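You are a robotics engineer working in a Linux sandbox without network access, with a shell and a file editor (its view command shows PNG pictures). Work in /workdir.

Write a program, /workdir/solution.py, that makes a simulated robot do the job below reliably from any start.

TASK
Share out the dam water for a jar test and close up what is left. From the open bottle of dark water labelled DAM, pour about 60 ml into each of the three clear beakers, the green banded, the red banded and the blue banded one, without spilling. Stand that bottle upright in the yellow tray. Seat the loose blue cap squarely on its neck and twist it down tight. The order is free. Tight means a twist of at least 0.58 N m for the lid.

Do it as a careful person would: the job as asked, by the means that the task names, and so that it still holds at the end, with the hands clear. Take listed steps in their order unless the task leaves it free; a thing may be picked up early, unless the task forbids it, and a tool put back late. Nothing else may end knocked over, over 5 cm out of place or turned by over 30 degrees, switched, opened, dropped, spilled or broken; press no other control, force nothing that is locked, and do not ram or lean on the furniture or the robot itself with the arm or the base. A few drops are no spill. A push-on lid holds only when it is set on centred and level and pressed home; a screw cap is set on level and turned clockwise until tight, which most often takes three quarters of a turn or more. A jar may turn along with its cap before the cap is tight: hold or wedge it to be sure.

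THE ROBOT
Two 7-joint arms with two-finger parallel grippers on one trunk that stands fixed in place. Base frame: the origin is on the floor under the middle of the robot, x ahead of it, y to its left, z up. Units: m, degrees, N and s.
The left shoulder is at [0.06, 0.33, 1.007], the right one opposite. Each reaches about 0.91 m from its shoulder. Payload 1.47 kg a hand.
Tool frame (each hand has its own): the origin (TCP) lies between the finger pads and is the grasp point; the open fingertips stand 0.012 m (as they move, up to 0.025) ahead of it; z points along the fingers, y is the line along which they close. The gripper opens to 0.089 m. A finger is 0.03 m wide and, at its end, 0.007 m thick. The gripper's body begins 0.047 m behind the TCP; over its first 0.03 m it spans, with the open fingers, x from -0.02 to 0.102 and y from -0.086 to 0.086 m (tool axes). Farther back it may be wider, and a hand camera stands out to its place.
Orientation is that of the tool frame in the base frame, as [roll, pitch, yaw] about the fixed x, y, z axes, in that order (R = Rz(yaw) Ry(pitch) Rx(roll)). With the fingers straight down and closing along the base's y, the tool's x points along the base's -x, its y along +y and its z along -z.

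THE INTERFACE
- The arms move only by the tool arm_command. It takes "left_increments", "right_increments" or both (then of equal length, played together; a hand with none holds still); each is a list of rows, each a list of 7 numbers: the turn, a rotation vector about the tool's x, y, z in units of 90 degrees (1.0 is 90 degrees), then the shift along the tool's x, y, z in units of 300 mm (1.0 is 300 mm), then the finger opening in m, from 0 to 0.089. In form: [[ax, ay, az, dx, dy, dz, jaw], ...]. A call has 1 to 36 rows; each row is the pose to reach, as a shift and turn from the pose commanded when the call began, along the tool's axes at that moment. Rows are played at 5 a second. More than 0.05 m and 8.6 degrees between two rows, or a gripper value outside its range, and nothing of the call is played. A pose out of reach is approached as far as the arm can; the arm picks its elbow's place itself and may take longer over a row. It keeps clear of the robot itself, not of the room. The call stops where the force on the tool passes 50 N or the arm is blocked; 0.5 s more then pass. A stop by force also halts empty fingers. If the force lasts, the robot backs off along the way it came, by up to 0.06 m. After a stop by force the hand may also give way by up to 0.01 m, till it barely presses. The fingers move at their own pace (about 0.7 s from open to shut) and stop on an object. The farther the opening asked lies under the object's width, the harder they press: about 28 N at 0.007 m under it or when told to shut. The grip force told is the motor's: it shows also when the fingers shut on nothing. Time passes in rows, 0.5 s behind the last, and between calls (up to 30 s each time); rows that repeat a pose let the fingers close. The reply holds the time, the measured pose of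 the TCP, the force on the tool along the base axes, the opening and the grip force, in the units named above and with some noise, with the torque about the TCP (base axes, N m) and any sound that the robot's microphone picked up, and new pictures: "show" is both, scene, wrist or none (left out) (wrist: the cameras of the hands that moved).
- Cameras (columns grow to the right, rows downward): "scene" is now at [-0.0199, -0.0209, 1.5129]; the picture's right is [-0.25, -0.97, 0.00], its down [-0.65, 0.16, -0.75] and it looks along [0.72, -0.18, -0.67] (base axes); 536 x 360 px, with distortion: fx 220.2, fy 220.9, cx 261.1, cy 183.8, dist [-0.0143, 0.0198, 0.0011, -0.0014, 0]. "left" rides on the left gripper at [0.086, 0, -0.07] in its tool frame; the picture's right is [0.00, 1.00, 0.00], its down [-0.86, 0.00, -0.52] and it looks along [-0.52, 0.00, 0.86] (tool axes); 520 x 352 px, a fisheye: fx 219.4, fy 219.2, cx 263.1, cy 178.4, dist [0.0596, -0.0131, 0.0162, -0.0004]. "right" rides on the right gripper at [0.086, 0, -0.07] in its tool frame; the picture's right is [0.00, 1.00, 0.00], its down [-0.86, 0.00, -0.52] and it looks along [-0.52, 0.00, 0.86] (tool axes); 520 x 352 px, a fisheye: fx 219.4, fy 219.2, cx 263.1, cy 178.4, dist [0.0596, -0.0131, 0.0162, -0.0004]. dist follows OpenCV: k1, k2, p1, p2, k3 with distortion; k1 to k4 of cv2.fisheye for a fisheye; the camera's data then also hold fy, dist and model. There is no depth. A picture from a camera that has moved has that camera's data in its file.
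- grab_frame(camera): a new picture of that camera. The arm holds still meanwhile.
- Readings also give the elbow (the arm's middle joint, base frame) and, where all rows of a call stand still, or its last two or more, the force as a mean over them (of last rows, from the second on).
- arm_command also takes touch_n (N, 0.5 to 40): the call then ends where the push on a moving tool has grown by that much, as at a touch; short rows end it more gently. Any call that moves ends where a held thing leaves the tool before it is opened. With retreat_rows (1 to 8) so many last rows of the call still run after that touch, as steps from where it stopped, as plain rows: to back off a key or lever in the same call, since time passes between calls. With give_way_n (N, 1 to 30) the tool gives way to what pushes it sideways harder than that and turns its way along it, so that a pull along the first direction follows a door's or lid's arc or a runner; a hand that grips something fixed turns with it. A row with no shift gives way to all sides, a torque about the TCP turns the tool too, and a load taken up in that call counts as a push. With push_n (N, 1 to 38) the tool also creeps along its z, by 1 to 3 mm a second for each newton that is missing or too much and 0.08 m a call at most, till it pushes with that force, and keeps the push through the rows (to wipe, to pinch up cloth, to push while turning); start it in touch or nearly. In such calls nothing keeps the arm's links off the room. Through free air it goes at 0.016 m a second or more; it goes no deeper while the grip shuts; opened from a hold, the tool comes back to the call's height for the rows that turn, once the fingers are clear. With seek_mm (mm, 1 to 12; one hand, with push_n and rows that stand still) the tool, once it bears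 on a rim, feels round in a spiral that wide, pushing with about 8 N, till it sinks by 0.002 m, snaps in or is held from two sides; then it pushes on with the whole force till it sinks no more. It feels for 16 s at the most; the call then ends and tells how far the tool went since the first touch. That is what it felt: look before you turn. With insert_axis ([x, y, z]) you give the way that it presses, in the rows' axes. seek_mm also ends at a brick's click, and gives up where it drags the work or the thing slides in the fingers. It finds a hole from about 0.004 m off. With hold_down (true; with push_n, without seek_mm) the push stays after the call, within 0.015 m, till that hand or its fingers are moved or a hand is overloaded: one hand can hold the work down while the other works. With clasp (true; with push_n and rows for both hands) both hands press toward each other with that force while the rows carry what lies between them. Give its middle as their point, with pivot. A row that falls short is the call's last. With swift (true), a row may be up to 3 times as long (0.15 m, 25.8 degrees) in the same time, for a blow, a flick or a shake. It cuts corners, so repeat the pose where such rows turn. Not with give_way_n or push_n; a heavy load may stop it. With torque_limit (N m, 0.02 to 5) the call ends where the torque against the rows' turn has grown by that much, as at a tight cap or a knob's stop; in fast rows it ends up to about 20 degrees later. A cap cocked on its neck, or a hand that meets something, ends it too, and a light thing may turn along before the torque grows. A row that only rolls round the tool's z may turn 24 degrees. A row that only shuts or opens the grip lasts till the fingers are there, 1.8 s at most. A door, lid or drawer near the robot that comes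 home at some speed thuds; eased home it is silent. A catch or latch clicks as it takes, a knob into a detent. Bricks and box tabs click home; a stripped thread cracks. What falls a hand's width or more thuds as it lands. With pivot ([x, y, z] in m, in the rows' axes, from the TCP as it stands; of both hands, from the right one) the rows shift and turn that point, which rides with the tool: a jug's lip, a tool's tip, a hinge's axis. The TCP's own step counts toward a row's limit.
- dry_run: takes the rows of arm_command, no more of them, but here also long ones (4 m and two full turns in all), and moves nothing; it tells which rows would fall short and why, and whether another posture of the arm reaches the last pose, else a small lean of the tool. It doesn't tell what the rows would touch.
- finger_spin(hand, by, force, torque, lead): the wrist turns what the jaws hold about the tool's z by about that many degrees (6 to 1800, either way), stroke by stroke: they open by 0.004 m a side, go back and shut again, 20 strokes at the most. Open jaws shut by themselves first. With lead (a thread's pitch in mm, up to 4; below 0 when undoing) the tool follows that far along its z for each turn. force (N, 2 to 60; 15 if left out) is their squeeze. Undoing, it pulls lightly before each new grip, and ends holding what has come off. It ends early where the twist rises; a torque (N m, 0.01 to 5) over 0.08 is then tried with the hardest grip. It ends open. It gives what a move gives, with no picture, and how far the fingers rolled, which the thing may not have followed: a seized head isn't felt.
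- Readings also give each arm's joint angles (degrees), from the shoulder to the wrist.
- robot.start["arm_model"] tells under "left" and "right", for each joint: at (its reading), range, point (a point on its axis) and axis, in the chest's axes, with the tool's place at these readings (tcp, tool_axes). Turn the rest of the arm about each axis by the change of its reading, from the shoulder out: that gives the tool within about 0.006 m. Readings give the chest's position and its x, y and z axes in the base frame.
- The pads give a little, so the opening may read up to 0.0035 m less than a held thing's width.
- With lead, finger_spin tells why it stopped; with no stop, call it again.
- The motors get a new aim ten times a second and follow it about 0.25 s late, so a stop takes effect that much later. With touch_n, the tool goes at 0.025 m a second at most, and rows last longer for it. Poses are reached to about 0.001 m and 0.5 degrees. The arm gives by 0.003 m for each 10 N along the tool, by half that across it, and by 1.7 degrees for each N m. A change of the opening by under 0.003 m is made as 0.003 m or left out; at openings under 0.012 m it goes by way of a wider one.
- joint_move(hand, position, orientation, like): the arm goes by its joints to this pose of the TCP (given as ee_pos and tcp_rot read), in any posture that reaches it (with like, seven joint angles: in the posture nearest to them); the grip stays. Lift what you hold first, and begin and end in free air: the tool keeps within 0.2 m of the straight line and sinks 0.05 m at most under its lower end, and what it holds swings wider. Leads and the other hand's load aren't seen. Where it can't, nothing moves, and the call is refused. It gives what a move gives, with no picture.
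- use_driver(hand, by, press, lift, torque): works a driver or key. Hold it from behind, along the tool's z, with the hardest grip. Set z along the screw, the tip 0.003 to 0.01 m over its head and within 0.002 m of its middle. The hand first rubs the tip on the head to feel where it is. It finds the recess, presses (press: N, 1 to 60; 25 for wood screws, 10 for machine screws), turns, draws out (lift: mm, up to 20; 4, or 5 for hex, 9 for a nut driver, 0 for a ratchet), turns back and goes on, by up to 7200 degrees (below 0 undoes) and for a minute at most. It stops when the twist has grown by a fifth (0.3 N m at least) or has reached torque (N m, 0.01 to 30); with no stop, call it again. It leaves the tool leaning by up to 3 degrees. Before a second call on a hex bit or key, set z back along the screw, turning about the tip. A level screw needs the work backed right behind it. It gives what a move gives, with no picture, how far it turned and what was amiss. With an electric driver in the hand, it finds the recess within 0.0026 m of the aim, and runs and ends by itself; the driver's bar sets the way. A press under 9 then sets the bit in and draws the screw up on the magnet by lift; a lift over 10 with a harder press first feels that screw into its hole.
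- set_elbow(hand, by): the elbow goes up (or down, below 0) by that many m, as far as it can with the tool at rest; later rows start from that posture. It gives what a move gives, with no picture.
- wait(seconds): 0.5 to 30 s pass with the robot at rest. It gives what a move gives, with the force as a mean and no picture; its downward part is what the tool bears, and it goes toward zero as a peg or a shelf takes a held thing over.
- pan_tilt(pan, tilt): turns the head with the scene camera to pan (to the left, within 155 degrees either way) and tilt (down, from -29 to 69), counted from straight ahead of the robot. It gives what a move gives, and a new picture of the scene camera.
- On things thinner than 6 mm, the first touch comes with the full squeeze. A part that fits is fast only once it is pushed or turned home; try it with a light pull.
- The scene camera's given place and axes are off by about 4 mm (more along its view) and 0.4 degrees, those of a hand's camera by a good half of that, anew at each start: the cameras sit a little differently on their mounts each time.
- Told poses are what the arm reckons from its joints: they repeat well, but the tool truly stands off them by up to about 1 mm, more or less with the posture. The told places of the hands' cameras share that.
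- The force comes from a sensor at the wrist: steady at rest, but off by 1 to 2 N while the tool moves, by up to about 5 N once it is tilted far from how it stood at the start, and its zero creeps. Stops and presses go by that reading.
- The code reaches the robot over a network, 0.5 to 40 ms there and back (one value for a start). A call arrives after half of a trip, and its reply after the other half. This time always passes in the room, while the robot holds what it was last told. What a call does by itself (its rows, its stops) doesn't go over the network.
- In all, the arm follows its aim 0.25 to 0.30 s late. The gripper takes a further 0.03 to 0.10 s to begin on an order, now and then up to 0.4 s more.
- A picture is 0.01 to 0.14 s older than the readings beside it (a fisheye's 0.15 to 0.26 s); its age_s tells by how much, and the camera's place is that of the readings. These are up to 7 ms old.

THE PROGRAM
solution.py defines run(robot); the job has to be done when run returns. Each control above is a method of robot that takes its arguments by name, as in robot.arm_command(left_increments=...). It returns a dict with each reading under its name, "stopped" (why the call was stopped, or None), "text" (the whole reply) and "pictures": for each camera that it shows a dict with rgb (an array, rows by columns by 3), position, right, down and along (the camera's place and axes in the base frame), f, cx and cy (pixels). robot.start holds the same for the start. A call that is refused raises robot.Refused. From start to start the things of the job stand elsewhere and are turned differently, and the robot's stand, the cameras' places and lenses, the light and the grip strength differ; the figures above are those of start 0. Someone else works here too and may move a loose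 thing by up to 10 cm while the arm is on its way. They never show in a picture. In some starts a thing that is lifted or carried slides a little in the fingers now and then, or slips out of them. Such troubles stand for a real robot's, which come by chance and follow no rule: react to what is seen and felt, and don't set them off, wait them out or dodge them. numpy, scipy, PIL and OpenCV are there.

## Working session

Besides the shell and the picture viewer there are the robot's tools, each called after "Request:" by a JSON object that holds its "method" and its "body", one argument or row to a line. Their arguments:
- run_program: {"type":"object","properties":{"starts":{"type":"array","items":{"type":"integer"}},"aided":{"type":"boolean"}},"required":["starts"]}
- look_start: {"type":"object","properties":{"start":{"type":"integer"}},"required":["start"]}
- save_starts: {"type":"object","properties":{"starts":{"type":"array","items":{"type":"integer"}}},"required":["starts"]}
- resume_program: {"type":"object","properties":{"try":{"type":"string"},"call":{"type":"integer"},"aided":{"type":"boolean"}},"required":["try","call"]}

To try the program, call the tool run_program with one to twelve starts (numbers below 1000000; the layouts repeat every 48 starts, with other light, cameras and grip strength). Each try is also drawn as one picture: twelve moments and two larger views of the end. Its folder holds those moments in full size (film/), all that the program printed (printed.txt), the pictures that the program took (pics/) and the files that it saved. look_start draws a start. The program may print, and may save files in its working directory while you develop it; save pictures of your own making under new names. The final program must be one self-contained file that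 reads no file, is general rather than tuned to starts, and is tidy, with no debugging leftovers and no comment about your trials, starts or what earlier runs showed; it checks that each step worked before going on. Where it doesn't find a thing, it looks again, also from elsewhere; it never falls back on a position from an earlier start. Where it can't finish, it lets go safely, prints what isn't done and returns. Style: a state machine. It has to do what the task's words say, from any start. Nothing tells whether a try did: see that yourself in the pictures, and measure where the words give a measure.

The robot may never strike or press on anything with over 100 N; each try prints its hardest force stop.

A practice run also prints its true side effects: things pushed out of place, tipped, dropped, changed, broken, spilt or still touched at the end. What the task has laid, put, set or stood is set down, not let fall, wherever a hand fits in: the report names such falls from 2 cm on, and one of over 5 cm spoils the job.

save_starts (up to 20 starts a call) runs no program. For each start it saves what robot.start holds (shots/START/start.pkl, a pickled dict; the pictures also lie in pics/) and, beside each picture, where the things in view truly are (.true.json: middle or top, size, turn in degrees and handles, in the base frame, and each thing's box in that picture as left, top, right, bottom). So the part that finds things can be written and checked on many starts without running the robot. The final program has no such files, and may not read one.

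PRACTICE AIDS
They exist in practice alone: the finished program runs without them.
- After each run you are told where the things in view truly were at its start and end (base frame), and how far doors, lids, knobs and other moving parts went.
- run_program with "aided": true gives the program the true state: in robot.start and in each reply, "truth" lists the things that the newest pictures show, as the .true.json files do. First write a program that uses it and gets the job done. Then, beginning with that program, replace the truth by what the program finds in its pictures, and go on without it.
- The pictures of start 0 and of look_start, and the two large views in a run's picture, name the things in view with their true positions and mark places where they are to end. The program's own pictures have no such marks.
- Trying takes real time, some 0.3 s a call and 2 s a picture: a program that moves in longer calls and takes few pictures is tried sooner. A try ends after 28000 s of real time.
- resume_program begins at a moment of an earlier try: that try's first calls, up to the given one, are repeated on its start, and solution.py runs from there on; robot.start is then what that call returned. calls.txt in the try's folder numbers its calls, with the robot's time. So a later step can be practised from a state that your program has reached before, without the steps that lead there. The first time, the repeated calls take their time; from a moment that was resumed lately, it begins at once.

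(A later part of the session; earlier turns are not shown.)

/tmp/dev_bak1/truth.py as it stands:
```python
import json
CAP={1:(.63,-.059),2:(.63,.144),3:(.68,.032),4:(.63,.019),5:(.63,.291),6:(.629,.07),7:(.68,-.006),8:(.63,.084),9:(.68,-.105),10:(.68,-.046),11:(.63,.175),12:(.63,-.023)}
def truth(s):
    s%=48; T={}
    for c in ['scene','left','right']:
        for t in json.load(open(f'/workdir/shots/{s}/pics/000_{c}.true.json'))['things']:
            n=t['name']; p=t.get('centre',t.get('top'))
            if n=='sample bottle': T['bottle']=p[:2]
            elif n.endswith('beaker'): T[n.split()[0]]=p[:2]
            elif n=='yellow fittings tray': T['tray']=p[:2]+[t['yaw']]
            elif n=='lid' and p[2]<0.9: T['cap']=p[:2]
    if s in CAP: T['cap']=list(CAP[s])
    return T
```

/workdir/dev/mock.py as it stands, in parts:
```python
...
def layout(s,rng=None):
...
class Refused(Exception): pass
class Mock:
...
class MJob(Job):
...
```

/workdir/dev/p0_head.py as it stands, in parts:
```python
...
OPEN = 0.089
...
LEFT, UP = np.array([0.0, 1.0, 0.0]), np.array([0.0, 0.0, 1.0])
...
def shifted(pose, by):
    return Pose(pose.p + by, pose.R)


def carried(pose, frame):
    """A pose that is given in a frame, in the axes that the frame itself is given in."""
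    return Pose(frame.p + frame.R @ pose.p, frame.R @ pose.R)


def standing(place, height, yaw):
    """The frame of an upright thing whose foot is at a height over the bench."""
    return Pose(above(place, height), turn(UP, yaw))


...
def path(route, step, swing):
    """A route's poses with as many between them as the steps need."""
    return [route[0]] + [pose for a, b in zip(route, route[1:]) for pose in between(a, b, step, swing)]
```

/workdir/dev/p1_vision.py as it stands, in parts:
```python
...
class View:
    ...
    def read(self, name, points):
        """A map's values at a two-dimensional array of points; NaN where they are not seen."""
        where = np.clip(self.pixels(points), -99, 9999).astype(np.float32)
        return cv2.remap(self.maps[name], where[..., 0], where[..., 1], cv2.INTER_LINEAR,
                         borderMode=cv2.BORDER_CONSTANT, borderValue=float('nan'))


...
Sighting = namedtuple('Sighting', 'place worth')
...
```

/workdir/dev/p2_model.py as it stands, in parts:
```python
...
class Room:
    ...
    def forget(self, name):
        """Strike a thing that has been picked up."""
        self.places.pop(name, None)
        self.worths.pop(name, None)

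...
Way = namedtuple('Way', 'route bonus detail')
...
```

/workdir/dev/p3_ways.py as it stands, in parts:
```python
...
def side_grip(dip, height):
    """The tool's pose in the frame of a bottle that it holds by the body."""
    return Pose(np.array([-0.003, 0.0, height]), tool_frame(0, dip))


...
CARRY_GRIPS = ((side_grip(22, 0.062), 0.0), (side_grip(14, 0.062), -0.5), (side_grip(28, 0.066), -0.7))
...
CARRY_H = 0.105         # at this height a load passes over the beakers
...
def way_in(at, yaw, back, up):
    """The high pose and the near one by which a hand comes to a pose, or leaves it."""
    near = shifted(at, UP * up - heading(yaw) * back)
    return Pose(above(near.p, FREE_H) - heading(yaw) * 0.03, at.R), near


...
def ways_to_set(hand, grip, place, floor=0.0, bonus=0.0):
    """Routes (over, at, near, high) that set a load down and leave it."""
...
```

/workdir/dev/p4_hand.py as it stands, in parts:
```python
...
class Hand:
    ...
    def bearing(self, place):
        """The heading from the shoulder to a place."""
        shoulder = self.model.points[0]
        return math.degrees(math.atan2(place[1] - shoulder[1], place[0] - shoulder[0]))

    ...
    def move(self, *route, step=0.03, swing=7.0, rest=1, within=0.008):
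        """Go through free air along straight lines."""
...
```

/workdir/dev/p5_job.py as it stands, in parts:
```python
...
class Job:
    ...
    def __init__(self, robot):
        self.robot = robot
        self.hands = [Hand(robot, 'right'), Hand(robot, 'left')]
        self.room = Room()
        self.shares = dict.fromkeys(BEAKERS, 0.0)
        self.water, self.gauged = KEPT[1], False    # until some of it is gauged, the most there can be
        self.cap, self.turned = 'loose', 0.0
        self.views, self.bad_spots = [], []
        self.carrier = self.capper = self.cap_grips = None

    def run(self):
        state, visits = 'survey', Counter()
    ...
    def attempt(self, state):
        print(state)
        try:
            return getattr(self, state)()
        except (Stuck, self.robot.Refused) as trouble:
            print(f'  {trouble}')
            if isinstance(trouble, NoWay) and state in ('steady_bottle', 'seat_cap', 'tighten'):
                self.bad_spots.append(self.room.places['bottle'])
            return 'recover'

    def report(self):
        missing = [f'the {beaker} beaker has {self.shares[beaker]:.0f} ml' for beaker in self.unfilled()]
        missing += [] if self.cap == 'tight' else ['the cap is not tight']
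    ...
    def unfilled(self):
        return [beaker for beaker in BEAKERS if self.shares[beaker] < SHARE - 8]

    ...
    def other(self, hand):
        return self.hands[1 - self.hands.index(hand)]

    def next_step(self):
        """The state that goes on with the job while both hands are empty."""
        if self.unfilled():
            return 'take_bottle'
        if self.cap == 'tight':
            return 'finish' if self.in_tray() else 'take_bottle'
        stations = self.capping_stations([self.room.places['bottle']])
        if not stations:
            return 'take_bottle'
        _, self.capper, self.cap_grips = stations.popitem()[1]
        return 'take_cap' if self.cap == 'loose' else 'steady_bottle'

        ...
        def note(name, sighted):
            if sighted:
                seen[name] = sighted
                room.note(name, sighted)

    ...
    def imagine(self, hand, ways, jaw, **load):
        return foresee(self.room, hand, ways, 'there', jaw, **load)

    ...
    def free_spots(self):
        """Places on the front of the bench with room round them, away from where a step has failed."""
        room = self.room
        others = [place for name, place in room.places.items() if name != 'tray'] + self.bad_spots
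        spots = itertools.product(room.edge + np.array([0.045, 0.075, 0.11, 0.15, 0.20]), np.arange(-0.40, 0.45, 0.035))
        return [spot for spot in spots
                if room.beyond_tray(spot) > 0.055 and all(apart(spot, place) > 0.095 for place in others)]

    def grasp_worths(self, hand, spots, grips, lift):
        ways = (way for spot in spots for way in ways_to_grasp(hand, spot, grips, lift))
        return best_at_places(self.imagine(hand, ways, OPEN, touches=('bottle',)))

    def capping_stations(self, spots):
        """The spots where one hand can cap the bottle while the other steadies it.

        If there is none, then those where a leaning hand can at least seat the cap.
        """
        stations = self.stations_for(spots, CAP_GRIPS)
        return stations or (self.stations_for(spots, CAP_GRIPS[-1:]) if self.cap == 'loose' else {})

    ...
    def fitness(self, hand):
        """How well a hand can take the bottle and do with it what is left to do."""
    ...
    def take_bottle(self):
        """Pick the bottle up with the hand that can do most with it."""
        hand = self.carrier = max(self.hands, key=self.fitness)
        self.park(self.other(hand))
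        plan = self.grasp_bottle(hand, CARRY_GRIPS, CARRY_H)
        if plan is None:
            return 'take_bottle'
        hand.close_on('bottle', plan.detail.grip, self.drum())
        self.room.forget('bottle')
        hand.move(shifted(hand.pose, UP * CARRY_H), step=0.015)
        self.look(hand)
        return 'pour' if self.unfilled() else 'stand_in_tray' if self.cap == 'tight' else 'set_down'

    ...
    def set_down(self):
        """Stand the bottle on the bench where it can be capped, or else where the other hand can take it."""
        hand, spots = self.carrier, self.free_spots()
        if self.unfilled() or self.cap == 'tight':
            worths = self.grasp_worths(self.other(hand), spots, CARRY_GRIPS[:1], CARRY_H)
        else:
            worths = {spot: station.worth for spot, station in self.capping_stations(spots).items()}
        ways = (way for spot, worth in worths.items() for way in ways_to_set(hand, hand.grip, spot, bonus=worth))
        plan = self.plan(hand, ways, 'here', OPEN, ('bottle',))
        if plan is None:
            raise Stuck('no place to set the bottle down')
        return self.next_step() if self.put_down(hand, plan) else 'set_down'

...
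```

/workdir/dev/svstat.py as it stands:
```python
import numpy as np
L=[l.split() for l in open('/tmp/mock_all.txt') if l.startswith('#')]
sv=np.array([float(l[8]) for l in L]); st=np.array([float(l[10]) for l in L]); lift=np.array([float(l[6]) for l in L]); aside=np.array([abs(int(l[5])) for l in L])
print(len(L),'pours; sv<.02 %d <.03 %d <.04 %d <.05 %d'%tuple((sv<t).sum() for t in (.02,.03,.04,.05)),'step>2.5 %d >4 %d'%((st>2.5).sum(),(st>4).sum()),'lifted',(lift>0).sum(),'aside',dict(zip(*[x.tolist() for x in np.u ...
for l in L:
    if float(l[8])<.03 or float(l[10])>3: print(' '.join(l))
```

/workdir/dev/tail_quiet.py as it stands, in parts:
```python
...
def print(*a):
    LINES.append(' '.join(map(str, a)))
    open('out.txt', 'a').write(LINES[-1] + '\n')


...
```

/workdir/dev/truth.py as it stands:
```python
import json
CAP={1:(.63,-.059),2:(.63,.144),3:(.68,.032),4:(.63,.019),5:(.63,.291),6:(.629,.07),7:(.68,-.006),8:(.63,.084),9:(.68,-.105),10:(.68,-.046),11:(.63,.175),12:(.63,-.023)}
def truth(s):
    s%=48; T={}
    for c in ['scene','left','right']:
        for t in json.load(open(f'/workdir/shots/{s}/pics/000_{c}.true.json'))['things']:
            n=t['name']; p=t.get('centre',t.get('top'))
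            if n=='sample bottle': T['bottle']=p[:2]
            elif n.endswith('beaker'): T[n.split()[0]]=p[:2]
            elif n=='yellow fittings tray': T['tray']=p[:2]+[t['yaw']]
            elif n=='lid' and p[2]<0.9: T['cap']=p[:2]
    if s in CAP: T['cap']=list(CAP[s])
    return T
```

```bash
cd /workdir; cat runs/066_start3113/printed.txt; head -40 runs/066_start3113/calls.txt | cut -c1-200; cat dev/mock.py; cat dev/mall.sh
```

```text
survey
take_bottle
  the right hand has no clear way to the bottle
recover
survey
take_bottle
  the right hand has no clear way to the bottle
recover
survey
take_bottle
  the right hand has no clear way to the bottle
recover
survey
take_bottle
pour
  the red beaker has 11 ml
  the red beaker has 50 ml
  the red beaker has 56 ml
pour
  the blue beaker has 35 ml
  the blue beaker has 58 ml
pour
  the green beaker has 37 ml
  the green beaker has 58 ml
pour
set_down
  the bottle has slid by 2 mm
set_down
take_cap
steady_bottle
seat_cap
  the right hand has no clear way to the bottle
recover
survey
take_bottle
set_down
  no place to set the bottle down
recover
  the bottle has slid by 7 mm
recover
survey
take_bottle
  the bottle has slid by 2 mm
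set_down
take_cap
steady_bottle
seat_cap
tighten
  the cap bears a twist of 0.70 N m
leave_bottle
take_bottle
stand_in_tray
survey
Done.
1 3.9 s joint_move
2 7.8 s joint_move
3 7.9 s grab_frame
4 8.0 s grab_frame
5 13.3 s joint_move
6 15.9 s joint_move
7 15.9 s grab_frame
8 17.6 s arm_command
9 18.8 s arm_command
10 20.4 s arm_command
11 24.7 s joint_move
12 27.3 s joint_move
13 29.9 s joint_move
14 30.0 s grab_frame
15 30.1 s grab_frame
16 35.4 s joint_move
17 37.9 s joint_move
18 37.9 s grab_frame
19 39.5 s arm_command
20 40.7 s arm_command
21 42.3 s arm_command
22 46.7 s joint_move
23 49.3 s joint_move
24 51.9 s joint_move
25 52.0 s grab_frame
26 52.0 s grab_frame
27 56.8 s joint_move
28 59.3 s joint_move
29 59.3 s grab_frame
30 61.0 s arm_command
31 62.2 s arm_command
32 63.8 s arm_command
33 68.2 s joint_move
34 70.8 s joint_move
35 73.4 s joint_move
36 73.4 s grab_frame
37 73.5 s grab_frame
38 78.9 s joint_move
39 81.4 s joint_move
40 81.4 s grab_frame
"""Offline mock: kinematics by the program's own model, perception from the truth."""
import sys,pickle,time,io,contextlib,json,os
os.environ['OMP_NUM_THREADS']='1'; os.environ['OPENBLAS_NUM_THREADS']='1'
from truth import truth
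for f in ('p0_head.py','p1_vision.py','p2_model.py','p3_ways.py','p4_hand.py','p5_job.py'):
    exec(compile(open('/workdir/dev/'+f).read(),f,'exec'))
def layout(s,rng=None):
    T={k:np.array(v,float) for k,v in truth(s).items()}
    S=pickle.load(open(f'/workdir/shots/{s%48}/start.pkl','rb'))
    E=json.load(open('/workdir/dev/edges.json'))[str(s%48)]
    T['cap']=np.array(E['cap']); edge=E['edge']
    if rng is not None:
        for _ in range(200):
            n=rng.choice(['bottle','cap','green','red','blue']); a=rng.uniform(0,6.28); p=T[n]+rng.uniform(.04,.1)*heading(math.degrees(a))[:2]
            R=Room(); R.places=T
            if edge+.04<p[0]<edge+.27 and R.beyond_tray(p)>.05 and all(apart(p,T[k])>.085 for k in T if k not in(n,'tray')):
                T[n]=p; break
    return S,T,edge
class Refused(Exception): pass
class Mock:
    Refused=Refused
    def __init__(s,S,T,edge):
        s.start=S; s.T=T; s.edge=edge; s.t=0; s.log=[]; s.water=255.; s.sh=dict.fromkeys(BEAKERS,0.)
        ch=Pose(np.array(S['chest position']),np.eye(3))
        s.m={h:ArmModel(S['arm_model'][h],ch) for h in('left','right')}
        for m in s.m.values(): m.high[3]=math.radians(181); m.low[3]=math.radians(24)
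        s.q={h:np.radians(S[h+'_joint angles']) for h in s.m}; s.w=dict.fromkeys(s.m,OPEN); s.job=None
    def pose(s,h):
        t=s.m[h].links(s.q[h][None])[0]; return Pose(t.p[0],t.R[0])
    def reply(s,stopped=None,text=''):
        r={'stopped':stopped,'text':text,'t':s.t}
        for i,h in enumerate(('right','left')):
            p=s.pose(h); r[h+'_ee_pos']=p.p.tolist(); r[h+'_tcp_rot']=Rotation.from_matrix(p.R).as_euler('xyz',degrees=True).tolist()
            r[h+'_joint angles']=np.degrees(s.q[h]).tolist(); r[h+'_width']=s.w[h]
            r[h+'_mean force']=[0,0,-(s.water*.00981+.25) if s.job.hands[i].load=='bottle' else 0]; r[h+'_moment']=[0,0,s.t]; r[h+'_ft_force']=[0,0,0]
        return r
    def goto(s,h,pose):
        for p in between(s.pose(h),pose,.03,8): s.q[h]=s.m[h].follow(s.q[h][None],stacked([p]),4)[0][0][...]
    def arm_command(s,touch_n=None,**kw):
        h='left' if 'left_increments' in kw else 'right'; rows=kw[h+'_increments']; b=s.pose(h); assert 1<=len(rows)<=36
        hand=s.job.hands[h=='left']; s.t+=.5; last=np.zeros(6)
        for r in rows:
            d=np.array(r[:6])-last; last=np.array(r[:6]); assert np.linalg.norm(d[3:])*.3<.05
            q0=s.q[h]; s.goto(h,Pose(b.p+b.R@np.array(r[3:6])*.3,b.R@Rotation.from_rotvec(np.array(r[:3])*math.pi/2).as_matrix())); s.t+=.2
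            if getattr(s,'sv',None) is not None and 0.3<np.linalg.norm(d[:3])*90<1.3:
                tool,points,axes=s.m[h].links(s.q[h][None]); J=np.concatenate([np.cross(axes,tool.p[:,None]-points),.3*axes],2)[0]
                F=s.pose(h).R@hand.grip.R.T
                if F[2,2]<math.cos(math.radians(52)): s.sv.append((np.linalg.svd(J)[1].min(),math.degrees(np.abs(s.q[h]-q0).max())))
            s.w[h]=.058 if abs(r[6]-.045)<1e-6 else .0415 if r[6]<.03 else r[6]
            if hand.load and touch_n:
                hand.pose=s.pose(h); f=hand.frame_for(hand.grip).p
                onb=hand.load=='cap' and 'bottle' in s.T and apart(f,s.T['bottle'])<.01
                if f[2]<BENCH+(SEATED_H if onb else .002):
                    if onb: s.T.pop('cap',None)
                    else: s.T[hand.load]=f[:2]
                    return s.reply('touch')
        return s.reply()
    def dry_run(s,**kw): return {'text':'every row is in reach'}
    def joint_move(s,hand,position,orientation,like):
        g=Pose(np.array(position),Rotation.from_euler('xyz',orientation,degrees=True).as_matrix())
        s.q[hand]=s.m[hand].follow(np.radians(like)[None],stacked([g]),6)[0][0]; s.t+=4; return s.reply()
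    def set_elbow(s,hand,by):
        m=s.m[hand]; g=stacked([s.pose(hand)]); q=s.q[hand]; z=lambda q:m.links(q[None])[1][0,3,2]; q0=q
        for _ in range(300):
            tool,points,axes=m.links(q[None]); J=np.concatenate([np.cross(axes,tool.p[:,None]-points),axes],2)[0].T
            n=np.linalg.svd(J)[2][-1]*.03; c=[m.follow(np.clip(q+k*n,m.low,m.high)[None],g,3) for k in(1,-1)]
            c=[a[0] for a,miss in c if miss[0]<1e-3 and z(a[0])>z(q)+1e-5]
            if not c: break
            q=max(c,key=z)
        print('   elbow',hand,np.degrees(q0).round(),np.degrees(q).round())
        s.q[hand]=q; s.t+=2; return s.reply()
    def grab_frame(s,camera): return {'pictures':{camera:{}}}
    def wait(s,seconds):
        s.t+=seconds; hand=s.job.carrier
        if hand and hand.load=='bottle':
            F=hand.frame_for(hand.grip); x=s.water-kept_at(math.degrees(math.acos(min(1,F.R[2,2])))); b=min(BEAKERS,key=lambda b:apart(s.T[b],F.p+F.R[:,2]*MOUTH_H))
            if x>0: p=max(x-4,0)/1.2; s.sh[b]+=p; s.water-=p
        return s.reply()
    def finger_spin(s,**kw): s.t+=26; return {**s.reply(text='fingers rolled: 240.0\nstrokes: 4\nstopped: the twist at the wrist rose to the torque asked for'),'fingers rolled':240.}
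class MJob(Job):
    def view(s,hand): hand.pic=None; return hand
    def take_in(s,view):
        held=[h.load for h in s.hands]; seen={}
        for n,p in s.robot.T.items():
            if n in held and not(n=='bottle' and n in s.room.places): continue
            seen[n]=Sighting(p,np.random.uniform(1,8)); s.room.note(n,seen[n])
        return seen
    def plan(s,hand,ways,start,jaw,touches):
        p=Job.plan(s,hand,ways,start,jaw,touches)
        if start=='here':
            d=p and p.detail
            print('   plan',hand.name,touches,None if p is None else round(p.worth,2),
              (d.beaker,round(d.yaw),round(d.towards-d.yaw),d.lift) if isinstance(d,Spout) else (np.round(d.place,3),round(math.degrees(math.asin(-d.grip.R[2,2]*.99999)))) if d else '')
            if p: s.robot.log.append((round(float(p.worth),1),touches[0],hand.name))
        return p
    def check_grip(s,*a,**k): return False
    def fill(s,hand,spout):
        s.robot.sv=[]; Job.fill(s,hand,spout); sv=np.array(s.robot.sv); s.robot.sv=None
        if len(sv): print('   SVLOG',hand.name,spout.beaker,round(spout.yaw),round(spout.towards-spout.yaw),spout.lift,'sv %.3f step %.1f'%(sv[:,0].min(),sv[:,1].max()))
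def see_held(*a,**k): return Lie(np.zeros(3),0.)
def View(pic,balls): return None
def main(seed,disturb,verbose):
    global see_water,see_tray,see_bench_edge
    S,T,edge=layout(seed,np.random.default_rng(seed) if disturb else None); r=Mock(S,T,edge)
    see_bench_edge=lambda v:edge; see_tray=lambda v,b,l:Sighting(T['tray'],.8)
    def see_water(view,place): return r.sh[min(BEAKERS,key=lambda b:apart(T[b],place))]
    j=r.job=MJob(r); t0=time.time(); buf=io.StringIO()
    with contextlib.redirect_stdout(buf): j.run()
    out=buf.getvalue()
    for l in out.split('\n'):
        if 'SVLOG' in l and os.environ.get('SV'): print('#',seed,l.replace('SVLOG','').strip())
    if verbose: print({k:np.round(v,3).tolist() for k,v in T.items()}); print(out)
    L=out.split('\n'); st=[l for l in L if l and not l.startswith(' ')]
    print(seed,st[-1][:40],'takes',st.count('take_bottle'),'rec',st.count('recover'),'cap',j.capper and j.capper.name,'sim %.0f cpu %.0f'%(r.t,time.time()-t0),'worst',sorted(r.log)[:2],flush=True)
if __name__=='__main__':
    a=sys.argv[1:]; d='-d' in a; v='-v' in a
    for s in [int(x) for x in a if x[0]!='-']: main(s,d,v)
#!/bin/bash
export SV=1
cd /workdir/dev; python3 mock.py $1 $(seq 0 2 47) > /tmp/ma.txt 2>&1 & python3 mock.py $1 $(seq 1 2 47) > /tmp/mb.txt 2>&1; wait
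cat /tmp/ma.txt /tmp/mb.txt | sort -n > /tmp/mock_all.txt; grep -c "Done" /tmp/mock_all.txt; grep -v '^#' /tmp/mock_all.txt | awk '!/Done. takes [23] rec 0/ || /\[\(-([5-9]|[1-9][0-9])\./' | cut -c1-150; echo takes3: $(grep "takes 3" /tmp/mock_all.txt | cut -d' ' -f1); python3 svstat.py
```

```bash
cd /workdir; cat runs/066_start3108/printed.txt; grep -l "no clear way\|no place to\|no way to" runs/06[0-9]_start*/printed.txt | head -30; grep -h "no clear way\|no place to\|no way to" runs/06[0-9]_start*/printed.txt | sort | uniq -c
```

```text
survey
take_bottle
  the bottle has slid by 46 mm
pour
  the bottle has slid too far and has to be gripped anew
recover
survey
take_bottle
  the bottle has left the right hand
recover
survey
take_bottle
  the bottle has left the right hand
recover
survey
take_bottle
pour
  the bottle has slid by 8 mm
pour
  the bottle has slid by 5 mm
pour
  the bottle has slid by 4 mm
pour
  the bottle has slid too far and has to be gripped anew
recover
  the bottle has slid by 6 mm
recover
survey
take_bottle
pour
  the bottle has slid by 10 mm
pour
  the bottle has slid by 4 mm
pour
  the red beaker has 8 ml
  the red beaker has 46 ml
  the red beaker has 61 ml
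pour
  the green beaker has 41 ml
  the green beaker has 62 ml
pour
  the bottle has slid by 6 mm
pour
  the bottle has slid too far and has to be gripped anew
recover
survey
take_bottle
pour
  the blue beaker has 40 ml
  the blue beaker has 60 ml
pour
set_down
  no place to set the bottle down
recover
survey
take_bottle
  the bottle has slid by 38 mm
set_down
take_cap
steady_bottle
seat_cap
leave_bottle
take_bottle
set_down
steady_bottle
tighten
  the cap bears a twist of 0.65 N m
leave_bottle
take_bottle
stand_in_tray
survey
Done.
runs/066_start3108/printed.txt
runs/066_start3113/printed.txt
      2   no place to set the bottle down
      4   the right hand has no clear way to the bottle
```

```bash
cd /workdir/dev; cat > /tmp/t41.py <<'EOF'
import sys; sys.argv=['x']
sys.path.insert(0,'/workdir/dev')
exec(open('/workdir/dev/mock.py').read().split("if __name__")[0])
def setup(seed,rng=None):
    S,T,edge=layout(seed,rng); r=Mock(S,T,edge); j=r.job=MJob(r); j.room.edge=edge; j.room.places=dict(T); return j,T,edge
def gw(hand, place, grips, lift, swerves, slopes):
    for (grip, bonus), swerve, slope in itertools.product(grips, swerves, slopes):
        yaw = hand.bearing(place) + swerve
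        at = carried(grip, standing(place, 0.0, yaw))
        bonus -= 2 * slope[1] + (0.0 if lift else max(1 + hand.side * yaw / 50, 0))
        yield Way([*way_in(at, yaw, *slope), at, shifted(at, UP * lift)], bonus, (swerve,slope,round(math.degrees(math.asin(-grip.R[2,2])))))
if __name__=='__main__':
  SL=((0.07, 0.03), (0.04, 0.09))
  for seed in range(48):
    j,T,edge=setup(seed)
    out=[]
    for name,grips,sw,sl in (('now',CARRY_GRIPS,range(-60,61,15),SL),('fine',CARRY_GRIPS,np.arange(-90,91,7.5),SL),('steep',((side_grip(36,0.07),-1.5),),np.arange(-90,91,7.5),SL)):
        best=max(((p[0].worth,len(p),h.name,p[0].detail) for h in j.hands for p in [j.imagine(h,gw(h,T['bottle'],grips,CARRY_H,sw,sl),OPEN,touches=('bottle',))] if p),default=None)
        out.append((name,best))
    if out[0][1] is None or out[0][1][0]<-2.5:
        print(seed,{k:np.round(v,3).tolist() for k,v in T.items()},edge)
        for o in out: print('   ',o)
EOF
python3 /tmp/t41.py
```

```text
6 {'bottle': [0.827, 0.062], 'green': [0.837, -0.169], 'red': [0.763, -0.293], 'blue': [0.72, 0.005], 'tray': [0.709, 0.27, 0.0], 'cap': [0.629, 0.07]} 0.6
    ('now', (np.float64(-3.1543212022410843), 12, 'left', (-45, (0.07, 0.03), 22)))
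    ('fine', (np.float64(-3.1543212022410843), 24, 'left', (np.float64(-45.0), (0.07, 0.03), 22)))
    ('steep', (np.float64(-6.401093271519119), 13, 'left', (np.float64(-37.5), (0.07, 0.03), 36)))
22 {'bottle': [0.71, 0.117], 'green': [0.735, -0.031], 'red': [0.688, -0.288], 'blue': [0.578, -0.03], 'tray': [0.721, 0.317, -92.0], 'cap': [0.63, 0.101]} 0.55
    ('now', (np.float64(-2.5785964237516152), 43, 'left', (-60, (0.07, 0.03), 22)))
    ('fine', (np.float64(-2.5785964237516152), 103, 'left', (np.float64(-60.0), (0.07, 0.03), 22)))
    ('steep', (np.float64(-4.814944435871076), 42, 'left', (np.float64(-67.5), (0.04, 0.09), 36)))
24 {'bottle': [0.776, 0.169], 'green': [0.765, 0.054], 'red': [0.785, -0.292], 'blue': [0.702, -0.106], 'tray': [0.709, 0.342, -1.0], 'cap': [0.63, 0.178]} 0.55
    ('now', (np.float64(-3.146775618889966), 31, 'left', (-45, (0.07, 0.03), 22)))
    ('fine', (np.float64(-2.9976936979804565), 63, 'left', (np.float64(-52.5), (0.07, 0.03), 22)))
    ('steep', (np.float64(-5.365163506066741), 22, 'left', (np.float64(-52.5), (0.04, 0.09), 36)))
41 {'bottle': [0.769, -0.175], 'green': [0.662, -0.339], 'red': [0.666, -0.562], 'blue': [0.639, -0.22], 'tray': [0.634, 0.128, 91.0], 'cap': [0.63, -0.101]} 0.55
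    ('now', (np.float64(-2.962456562537362), 11, 'left', (-30, (0.07, 0.03), 22)))
    ('fine', (np.float64(-2.956308135557954), 20, 'left', (np.float64(-22.5), (0.07, 0.03), 22)))
    ('steep', (np.float64(-5.3851976088082365), 33, 'right', (np.float64(-22.5), (0.04, 0.09), 36)))
47 {'bottle': [0.786, 0.189], 'green': [0.681, 0.076], 'red': [0.712, -0.198], 'blue': [0.604, -0.167], 'tray': [0.692, 0.577, 84.0], 'cap': [0.63, 0.216]} 0.55
    ('now', (np.float64(-2.57029336390784), 31, 'left', (-15, (0.07, 0.03), 22)))
    ('fine', (np.float64(-2.5012963008458193), 65, 'left', (np.float64(-22.5), (0.07, 0.03), 22)))
    ('steep', (np.float64(-4.981687479750294), 34, 'left', (np.float64(22.5), (0.04, 0.09), 36)))
```

```bash
cd /workdir/dev; cp p5_job.py p5_v10.bak; python3 - <<'EOF'
s=open('p5_job.py').read()
def rep(a,b):
    global s
    assert s.count(a)==1,(a,s.count(a))
    s=s.replace(a,b)
rep("""        self.carrier = self.capper = self.cap_grips = None
""","""        self.carrier = self.capper = self.cap_grips = None
        self.baffled = None     # a hand that has found no way on with the bottle: the other one tries next
""")
rep("""                self.bad_spots.append(self.room.places['bottle'])
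            return 'recover'
""","""                self.bad_spots.append(self.room.places['bottle'])
            if isinstance(trouble, NoWay) and state == 'take_bottle':
                self.baffled = self.carrier
            return 'recover'
""")
rep("""        hand = self.carrier = max(self.hands, key=self.fitness)
""","""        hand = self.carrier = max(self.hands, key=lambda hand: self.fitness(hand) - 20 * (hand is self.baffled))
""")
rep("""        self.room.forget('bottle')
        hand.move(shifted(hand.pose, UP * CARRY_H), step=0.015)
""","""        self.room.forget('bottle')
        self.baffled = None
        hand.move(shifted(hand.pose, UP * CARRY_H), step=0.015)
""")
rep("""        hand, spots = self.carrier, self.free_spots()
        if self.unfilled() or self.cap == 'tight':
            worths = self.grasp_worths(self.other(hand), spots, CARRY_GRIPS[:1], CARRY_H)
        else:
            worths = {spot: station.worth for spot, station in self.capping_stations(spots).items()}
        ways = (way for spot, worth in worths.items() for way in ways_to_set(hand, hand.grip, spot, bonus=worth))
        plan = self.plan(hand, ways, 'here', OPEN, ('bottle',))
        if plan is None:
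""","""        hand, spots, plan = self.carrier, self.free_spots(), None

        def plan_for(worths):
            ways = (way for spot, worth in worths.items() for way in ways_to_set(hand, hand.grip, spot, bonus=worth))
            return self.plan(hand, ways, 'here', OPEN, ('bottle',))

        if not self.unfilled() and self.cap != 'tight':
            plan = plan_for({spot: station.worth for spot, station in self.capping_stations(spots).items()})
            self.baffled = None if plan else hand
        plan = plan or plan_for(self.grasp_worths(self.other(hand), spots, CARRY_GRIPS[:1], CARRY_H))
        if plan is None:
""")
open('p5_job.py','w').write(s)
m=open('mock.py').read()
if 'NOISE' not in m:
    m=m.replace("seen[n]=Sighting(p,np.random.uniform(1,8)); s.room.note(n,seen[n])","seen[n]=Sighting(p+np.r_[np.random.normal(0,NOISE,2),np.zeros(len(p)-2)],np.random.uniform(1,8)); s.room.note(n,seen[n])")
    m=m.replace("class Refused(Exception): pass","NOISE=float(os.environ.get('NOISE',0))\nclass Refused(Exception): pass")
    open('mock.py','w').write(m)
EOF
nproc; python3 mock.py -d -v 5 | grep -v SVLOG | tail -60
```

```text
2
{'bottle': [0.675, 0.624], 'green': [0.693, -0.032], 'red': [0.75, -0.248], 'blue': [0.612, 0.123], 'tray': [0.675, 0.624, -97.0]}
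survey
take_bottle
   plan left ('bottle',) -1.73 (array([0.698, 0.397]), 22)
pour
   plan left ('green',) -1.53 ('green', 30, 45, 0.0)
   plan left ('red',) -3.38 ('red', -40, 75, 0.0)
   plan left ('blue',) -0.41 ('blue', 39, -60, 0.0)
  the red beaker has 21 ml
  the red beaker has 46 ml
  the red beaker has 60 ml
pour
   plan left ('green',) -1.63 ('green', -75, -60, 0.0)
   plan left ('blue',) -2.52 ('blue', -81, 60, 0.0)
  the blue beaker has 39 ml
  the blue beaker has 59 ml
pour
   plan left ('green',) -1.44 ('green', -60, -60, 0.0)
  the green beaker has 39 ml
  the green beaker has 59 ml
pour
set_down
   plan left ('bottle',) None 
   plan left ('bottle',) -1.34 (array([ 0.595, -0.26 ]), 22)
take_cap
   plan left ('cap',) -2.68 (array([0.63 , 0.291]), 60)
   plan left ('cap',) 0.03 
steady_bottle
   plan right ('bottle',) -1.82 (array([ 0.595, -0.26 ]), 5)
seat_cap
   plan left ('bottle',) -2.54 (array([ 0.595, -0.26 ]), 60)
leave_bottle
steady_bottle
   plan left ('bottle',) -2.08 (array([ 0.595, -0.26 ]), 5)
tighten
   plan right ('bottle',) -0.65 (array([ 0.595, -0.26 ]), 90)
  the cap bears a twist of 1.10 N m
leave_bottle
take_bottle
   plan right ('bottle',) -1.72 (array([ 0.595, -0.26 ]), 22)
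stand_in_tray
   plan right ('bottle',) None 
set_down
   plan right ('bottle',) -0.22 (array([ 0.595, -0.19 ]), 22)
take_bottle
   plan left ('bottle',) -1.71 (array([ 0.595, -0.19 ]), 22)
stand_in_tray
   plan left ('bottle',) -1.91 (array([0.675, 0.624]), 22)
survey
Done.

5 Done. takes 3 rec 0 cap right sim 370 cpu 9 worst [(-3.4, 'red', 'left'), (-2.7, 'cap', 'left')]
```

```bash
cd /workdir/dev; python3 - <<'EOF'
s=open('p5_job.py').read()
a="""        _, self.capper, self.cap_grips = stations.popitem()[1]
"""
assert s.count(a)==1
s=s.replace(a,a+"        self.baffled = None\n")
open('p5_job.py','w').write(s)
EOF
export NOISE=0.002; (python3 mock.py -d $(seq 0 2 143) > /tmp/ma.txt 2>&1 & python3 mock.py -d $(seq 1 2 143) > /tmp/mb.txt 2>&1; wait); cat /tmp/ma.txt /tmp/mb.txt | sort -n > /tmp/mock_all.txt; grep -c Done /tmp/mock_all.txt;  grep -v '^#' /tmp/mock_all.txt | awk '!/Done. takes [23] rec 0/ || /\[\(-([6-9]|[1-9][0-9])\./' | cut -c1-150
```

```text
Still running in the background as job /tmp/bash_jobs.1000/9c01b2496e02 (pid 15060).
```

```bash
cat /tmp/bash_jobs.1000/9c01b2496e02/stdout /tmp/bash_jobs.1000/9c01b2496e02/stderr; wc -l /tmp/mock_all.txt
```

```text
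143
5 Done. takes 2 rec 0 cap left sim 307 cpu 7 worst [(-8.8, 'bottle', 'left'), (-3.6, 'red', 'left')]
9 Done. takes 2 rec 0 cap left sim 310 cpu 7 worst [(-6.5, 'bottle', 'right'), (-3.7, 'bottle', 'right')]
14 Done. takes 2 rec 0 cap right sim 308 cpu 8 worst [(-7.5, 'bottle', 'left'), (-5.5, 'bottle', 'left')]
36 Done. takes 2 rec 0 cap left sim 307 cpu 6 worst [(-6.2, 'bottle', 'right'), (-4.2, 'cap', 'left')]
39 Done. takes 2 rec 0 cap right sim 301 cpu 7 worst [(-7.6, 'bottle', 'right'), (-4.3, 'bottle', 'left')]
41 Done. takes 2 rec 0 cap left sim 314 cpu 6 worst [(-10.0, 'bottle', 'right'), (-6.0, 'bottle', 'right')]
43 Done. takes 2 rec 0 cap right sim 296 cpu 6 worst [(-6.7, 'bottle', 'right'), (-6.4, 'bottle', 'right')]
47 Done. takes 2 rec 0 cap left sim 300 cpu 8 worst [(-6.9, 'bottle', 'left'), (-3.2, 'bottle', 'left')]
61 Done. takes 2 rec 0 cap left sim 308 cpu 6 worst [(-7.4, 'bottle', 'left'), (-4.3, 'bottle', 'right')]
72 Done. takes 2 rec 0 cap left sim 307 cpu 9 worst [(-6.3, 'bottle', 'right'), (-2.8, 'bottle', 'right')]
84 Done. takes 2 rec 0 cap left sim 312 cpu 7 worst [(-6.0, 'bottle', 'right'), (-3.2, 'cap', 'left')]
87 Done. takes 2 rec 1 cap right sim 338 cpu 8 worst [(-10.5, 'bottle', 'right'), (-4.8, 'cap', 'right')]
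91 Done. takes 2 rec 0 cap right sim 298 cpu 7 worst [(-8.5, 'bottle', 'right'), (-4.3, 'cap', 'right')]
110 Done. takes 2 rec 0 cap right sim 307 cpu 8 worst [(-7.0, 'bottle', 'left'), (-3.5, 'cap', 'right')]
121 Done. takes 2 rec 0 cap right sim 334 cpu 9 worst [(-7.6, 'bottle', 'left'), (-2.7, 'cap', 'left')]
129 Done. takes 3 rec 0 cap left sim 333 cpu 11 worst [(-6.6, 'cap', 'left'), (-4.5, 'bottle', 'right')]
132 Done. takes 2 rec 0 cap left sim 309 cpu 6 worst [(-6.0, 'bottle', 'right'), (-3.1, 'cap', 'left')]
135 Not done: the cap is not tight; the bott takes 14 rec 10 cap right sim 647 cpu 39 worst [(-11.1, 'bottle', 'right'), (-11.0, 'bottle', 'right')]
137 Done. takes 2 rec 0 cap left sim 312 cpu 7 worst [(-9.3, 'bottle', 'right'), (-5.5, 'bottle', 'right')]
139 Done. takes 4 rec 2 cap right sim 337 cpu 10 worst [(-5.1, 'bottle', 'right'), (-5.0, 'bottle', 'right')]
144 /tmp/mock_all.txt
```

```bash
cd /workdir/dev; NOISE=0.002 python3 mock.py -d -v 135 | grep -v SVLOG | head -90 | cut -c1-220
```

```text
{'bottle': [0.694, 0.242], 'green': [0.643, -0.138], 'red': [0.637, -0.492], 'blue': [0.59, -0.339], 'tray': [0.694, 0.243, 51.0]}
survey
take_bottle
   plan right ('bottle',) -2.3 (array([ 0.788, -0.043]), 22)
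pour
   plan right ('green',) -0.44 ('green', -42, 60, 0.0)
   plan right ('red',) -1.67 ('red', -46, 60, 0.0)
   plan right ('blue',) -1.45 ('blue', -61, 60, 0.0)
  the red beaker has 21 ml
  the red beaker has 46 ml
  the red beaker has 60 ml
pour
   plan right ('green',) -2.6 ('green', -27, 60, 0.0)
   plan right ('blue',) -1.47 ('blue', -46, 60, 0.0)
  the green beaker has 39 ml
  the green beaker has 59 ml
pour
   plan right ('blue',) -0.92 ('blue', -46, 60, 0.0)
  the blue beaker has 39 ml
  the blue beaker has 59 ml
pour
set_down
   plan right ('bottle',) -13.34 (array([ 0.595, -0.225]), 22)
take_cap
   plan right ('cap',) -1.06 (array([ 0.627, -0.02 ]), 90)
   plan right ('cap',) -0.01 
steady_bottle
   plan left ('bottle',) -6.35 (array([ 0.595, -0.228]), 5)
seat_cap
   plan right ('bottle',) -1.37 (array([ 0.597, -0.223]), 90)
tighten
   plan right ('bottle',) -1.36 (array([ 0.594, -0.22 ]), 90)
  the cap bears a twist of 1.10 N m
leave_bottle
take_bottle
   plan right ('bottle',) -6.54 (array([ 0.597, -0.227]), 22)
stand_in_tray
   plan right ('bottle',) -1.61 (array([0.694, 0.242]), 22)
survey
Done.

135 Done. takes 2 rec 0 cap right sim 307 cpu 7 worst [(-13.3, 'bottle', 'right'), (-6.5, 'bottle', 'right')]
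```

```bash
cd /workdir/dev; sed -i 's/    S,T,edge=layout(seed,np.random.default_rng(seed) if disturb else None); r=Mock(S,T,edge)/    np.random.seed(seed+int(os.environ.get("RS",0))); S,T,edge=layout(seed,np.random.default_rng(seed) if disturb else None); r=Mock(S,T,edge)/' mock.py; for rs in 1 2 3 4 5 6; do RS=$rs NOISE=0.002 python3 mock.py -d -v 135 > /tmp/m135_$rs.txt; tail -1 /tmp/m135_$rs.txt | cut -c1-150; done
```

```text
135 Done. takes 2 rec 0 cap right sim 305 cpu 7 worst [(-11.7, 'bottle', 'right'), (-7.2, 'bottle', 'left')]
135 Not done: the cap is not tight; the bott takes 13 rec 6 cap left sim 610 cpu 40 worst [(-13.3, 'bottle', 'right'), (-11.6, 'bottle', 'left')]
135 Done. takes 4 rec 2 cap right sim 492 cpu 15 worst [(-11.7, 'bottle', 'right'), (-9.8, 'bottle', 'right')]
135 Done. takes 5 rec 2 cap left sim 462 cpu 15 worst [(-14.1, 'bottle', 'right'), (-10.9, 'bottle', 'right')]
135 Not done: the cap is not tight; the bott takes 11 rec 5 cap left sim 588 cpu 39 worst [(-12.6, 'bottle', 'right'), (-11.1, 'bottle', 'right')]
135 Done. takes 3 rec 1 cap right sim 322 cpu 7 worst [(-12.6, 'bottle', 'right'), (-8.4, 'bottle', 'left')]
```

```bash
cd /workdir/dev; grep -v "SVLOG\|beaker has" /tmp/m135_2.txt | cut -c1-170 | head -120; python3 - <<'EOF'
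import sys; sys.argv=['x']
exec(open('/tmp/t41.py').read().split("if __name__=='__main__':\n  SL")[0])
j,T,edge=setup(135,np.random.default_rng(135))
print(T,edge)
print(truth(135))
EOF
```

```text
{'bottle': [0.595, 0.44], 'green': [0.643, -0.138], 'red': [0.637, -0.492], 'blue': [0.59, -0.339], 'tray': [0.694, 0.243, 51.0], 'cap': [0.595, 0.02]}
survey
take_bottle
   plan right ('bottle',) -2.25 (array([ 0.786, -0.041]), 22)
pour
   plan right ('green',) -0.44 ('green', -42, 60, 0.0)
   plan right ('red',) -1.79 ('red', -45, 60, 0.0)
   plan right ('blue',) -1.46 ('blue', -61, 60, 0.0)
pour
   plan right ('green',) -2.6 ('green', -27, 60, 0.0)
   plan right ('blue',) -1.44 ('blue', -31, 60, 0.0)
pour
   plan right ('blue',) -0.75 ('blue', -61, 60, 0.0)
pour
set_down
   plan right ('bottle',) -13.27 (array([ 0.595, -0.225]), 22)
take_cap
   plan left ('cap',) -2.64 (array([ 0.63 , -0.024]), 60)
   plan left ('cap',) -0.08 
steady_bottle
   plan right ('bottle',) -6.96 (array([ 0.594, -0.226]), 5)
seat_cap
   plan left ('bottle',) None 
  the left hand has no clear way to the bottle
recover
   plan left ('cap',) -0.26 (array([0.595, 0.02 ]), 60)
survey
take_bottle
   plan right ('bottle',) None 
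  the right hand has no clear way to the bottle
recover
survey
take_bottle
   plan right ('bottle',) None 
  the right hand has no clear way to the bottle
recover
survey
take_bottle
   plan left ('bottle',) -7.38 (array([ 0.595, -0.224]), 14)
set_down
   plan left ('bottle',) -11.61 (array([ 0.75 , -0.015]), 14)
take_cap
   plan left ('cap',) -2.65 (array([0.597, 0.016]), 60)
   plan left ('cap',) 0.14 
steady_bottle
   plan right ('bottle',) -6.5 (array([ 0.751, -0.018]), 5)
seat_cap
   plan left ('bottle',) None 
  the left hand has no clear way to the bottle
recover
   plan left ('cap',) -0.24 (array([0.595, 0.02 ]), 60)
survey
take_bottle
   plan right ('bottle',) -1.87 (array([ 0.748, -0.015]), 22)
set_down
   plan right ('bottle',) None 
   plan right ('bottle',) -6.06 (array([0.595, 0.37 ]), 22)
take_bottle
   plan left ('bottle',) -1.82 (array([0.593, 0.369]), 22)
set_down
   plan left ('bottle',) None 
   plan left ('bottle',) -5.98 (array([0.595, 0.37 ]), 22)
take_bottle
   plan right ('bottle',) -5.87 (array([0.594, 0.371]), 14)
set_down
   plan right ('bottle',) None 
   plan right ('bottle',) -4.84 (array([0.595, 0.37 ]), 14)
take_bottle
   plan left ('bottle',) -1.85 (array([0.592, 0.368]), 22)
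set_down
   plan left ('bottle',) None 
   plan left ('bottle',) -5.94 (array([0.595, 0.37 ]), 22)
take_bottle
   plan right ('bottle',) -6.38 (array([0.596, 0.369]), 14)
set_down
   plan right ('bottle',) None 
   plan right ('bottle',) -4.88 (array([0.595, 0.37 ]), 14)
take_bottle
   plan left ('bottle',) -2.14 (array([0.594, 0.369]), 22)
set_down
   plan left ('bottle',) None 
   plan left ('bottle',) -6.09 (array([0.595, 0.37 ]), 22)
take_bottle
   plan right ('bottle',) -5.99 (array([0.597, 0.373]), 14)
set_down
   plan right ('bottle',) None 
   plan right ('bottle',) -5.49 (array([0.595, 0.37 ]), 14)
take_bottle
   plan left ('bottle',) -2.36 (array([0.596, 0.37 ]), 14)
set_down
   plan left ('bottle',) None 
   plan left ('bottle',) None 
  no place to set the bottle down
recover
   plan left ('bottle',) -0.13 (array([0.595, 0.44 ]), 14)
survey
take_bottle
   plan left ('bottle',) -1.72 (array([0.593, 0.436]), 22)
give_up
recover
   plan left ('bottle',) -0.11 (array([0.595, 0.44 ]), 22)
Not done: the cap is not tight; the bottle is not in the tray

135 Not done: the cap is not tight; the bott takes 13 rec 6 cap left sim 610 cpu 40 worst [(-13.3, 'bottle', 'right'), (-11.6, 'bottle', 'left')]
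{'bottle': array([ 0.788, -0.04 ]), 'green': array([ 0.64287234, -0.13823562]), 'red': array([ 0.637, -0.492]), 'blue': array([ 0.59 , -0.339]), 'tray': array([ 0.694,  0.243, 51.   ]), 'cap': array([ 0.63 , -0.024])} 0.55
{'bottle': [0.788, -0.04], 'green': [0.584, -0.1], 'red': [0.637, -0.492], 'blue': [0.59, -0.339], 'tray': [0.694, 0.243, 51.0], 'cap': [0.63, -0.024]}
```

```bash
cd /workdir; for s in 3108 3113; do echo $s; grep -n dry_run runs/066_start$s/calls.txt | awk '{print $1,$2}' | tr '\n' ';' | cut -c1-1500; echo; done; python3 - <<'EOF'
import sys; sys.path.insert(0,'/workdir/dev')
from truth import truth
print(truth(3108)); print(truth(3113))
EOF
grep -E "^(36|41) " /tmp/mock_all.txt; cd dev; python3 mock.py -v 36 | grep -v "SVLOG\|beaker has" | cut -c1-150
```

```text
3108
8:8 16.7;20:20 29.0;36:36 61.3;58:58 95.0;81:81 129.6;92:92 140.4;93:93 140.7;94:94 141.1;98:98 149.4;99:99 149.8;100:100 150.1;108:108 160.9;109:109 161.1;110:110 161.4;115:115 170.6;121:121 178.2;137:137 211.0;148:148 222.1;149:149 222.5;150:150 222.9;154:154 233.2;155:155 233.5;156:156 233.8;164:164 245.8;165:165 246.0;166:166 246.3;192:192 291.5;193:193 291.7;213:213 325.6;218:218 333.2;234:234 364.6;245:245 375.1;266:266 411.1;282:282 442.2;293:293 455.3;303:303 474.2;313:313 487.5;317:317 496.6;325:325 505.0;345:345 536.1;356:356 548.0;366:366 566.1;376:376 577.2;402:402 642.1;413:413 652.5;

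3113
41:41 81.9;52:52 93.5;53:53 93.8;54:54 94.1;80:80 141.1;81:81 141.4;101:101 175.6;121:121 211.6;124:124 217.1;134:134 237.5;144:144 250.9;148:148 260.7;161:161 280.8;179:179 314.2;192:192 331.1;196:196 336.6;212:212 371.1;223:223 383.2;233:233 402.1;243:243 416.2;248:248 431.2;256:256 439.1;268:268 460.5;295:295 539.3;307:307 551.5;

{'bottle': [0.681, 0.102], 'green': [0.671, -0.184], 'red': [0.679, -0.48], 'blue': [0.645, -0.298], 'tray': [0.721, 0.317, -72.0]}
{'bottle': [0.769, -0.175], 'green': [0.662, -0.339], 'red': [0.666, -0.562], 'blue': [0.639, -0.22], 'tray': [0.634, 0.128, 91.0], 'cap': [0.63, -0.101]}
36 Done. takes 2 rec 0 cap left sim 307 cpu 6 worst [(-6.2, 'bottle', 'right'), (-4.2, 'cap', 'left')]
41 Done. takes 2 rec 0 cap left sim 314 cpu 6 worst [(-10.0, 'bottle', 'right'), (-6.0, 'bottle', 'right')]
{'bottle': [0.721, 0.317], 'green': [0.671, -0.184], 'red': [0.679, -0.48], 'blue': [0.645, -0.298], 'tray': [0.721, 0.317, -72.0]}
survey
take_bottle
   plan right ('bottle',) -1.9 (array([0.681, 0.102]), 22)
pour
   plan right ('green',) -0.73 ('green', 28, -60, 0.0)
   plan right ('red',) -2.52 ('red', 31, -60, 0.02)
   plan right ('blue',) -1.48 ('blue', 63, -60, 0.0)
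pour
   plan right ('green',) -1.35 ('green', 43, -60, 0.0)
   plan right ('blue',) -0.55 ('blue', 48, -60, 0.0)
pour
   plan right ('blue',) -1.47 ('blue', 48, -60, 0.0)
pour
set_down
   plan right ('bottle',) -5.96 (array([0.645, 0.09 ]), 22)
take_cap
   plan left ('cap',) -3.22 (array([ 0.68 , -0.003]), 60)
   plan left ('cap',) -0.42 
steady_bottle
   plan right ('bottle',) -1.83 (array([0.645, 0.09 ]), 5)
seat_cap
   plan left ('bottle',) -0.88 (array([0.645, 0.09 ]), 60)
tighten
   plan left ('bottle',) -1.15 (array([0.645, 0.09 ]), 90)
  the cap bears a twist of 1.10 N m
leave_bottle
take_bottle
   plan left ('bottle',) -1.76 (array([0.645, 0.09 ]), 22)
stand_in_tray
   plan left ('bottle',) -0.52 (array([0.721, 0.317]), 22)
survey
Done.

36 Done. takes 2 rec 0 cap left sim 308 cpu 6 worst [(-6.0, 'bottle', 'right'), (-3.2, 'cap', 'left')]
```

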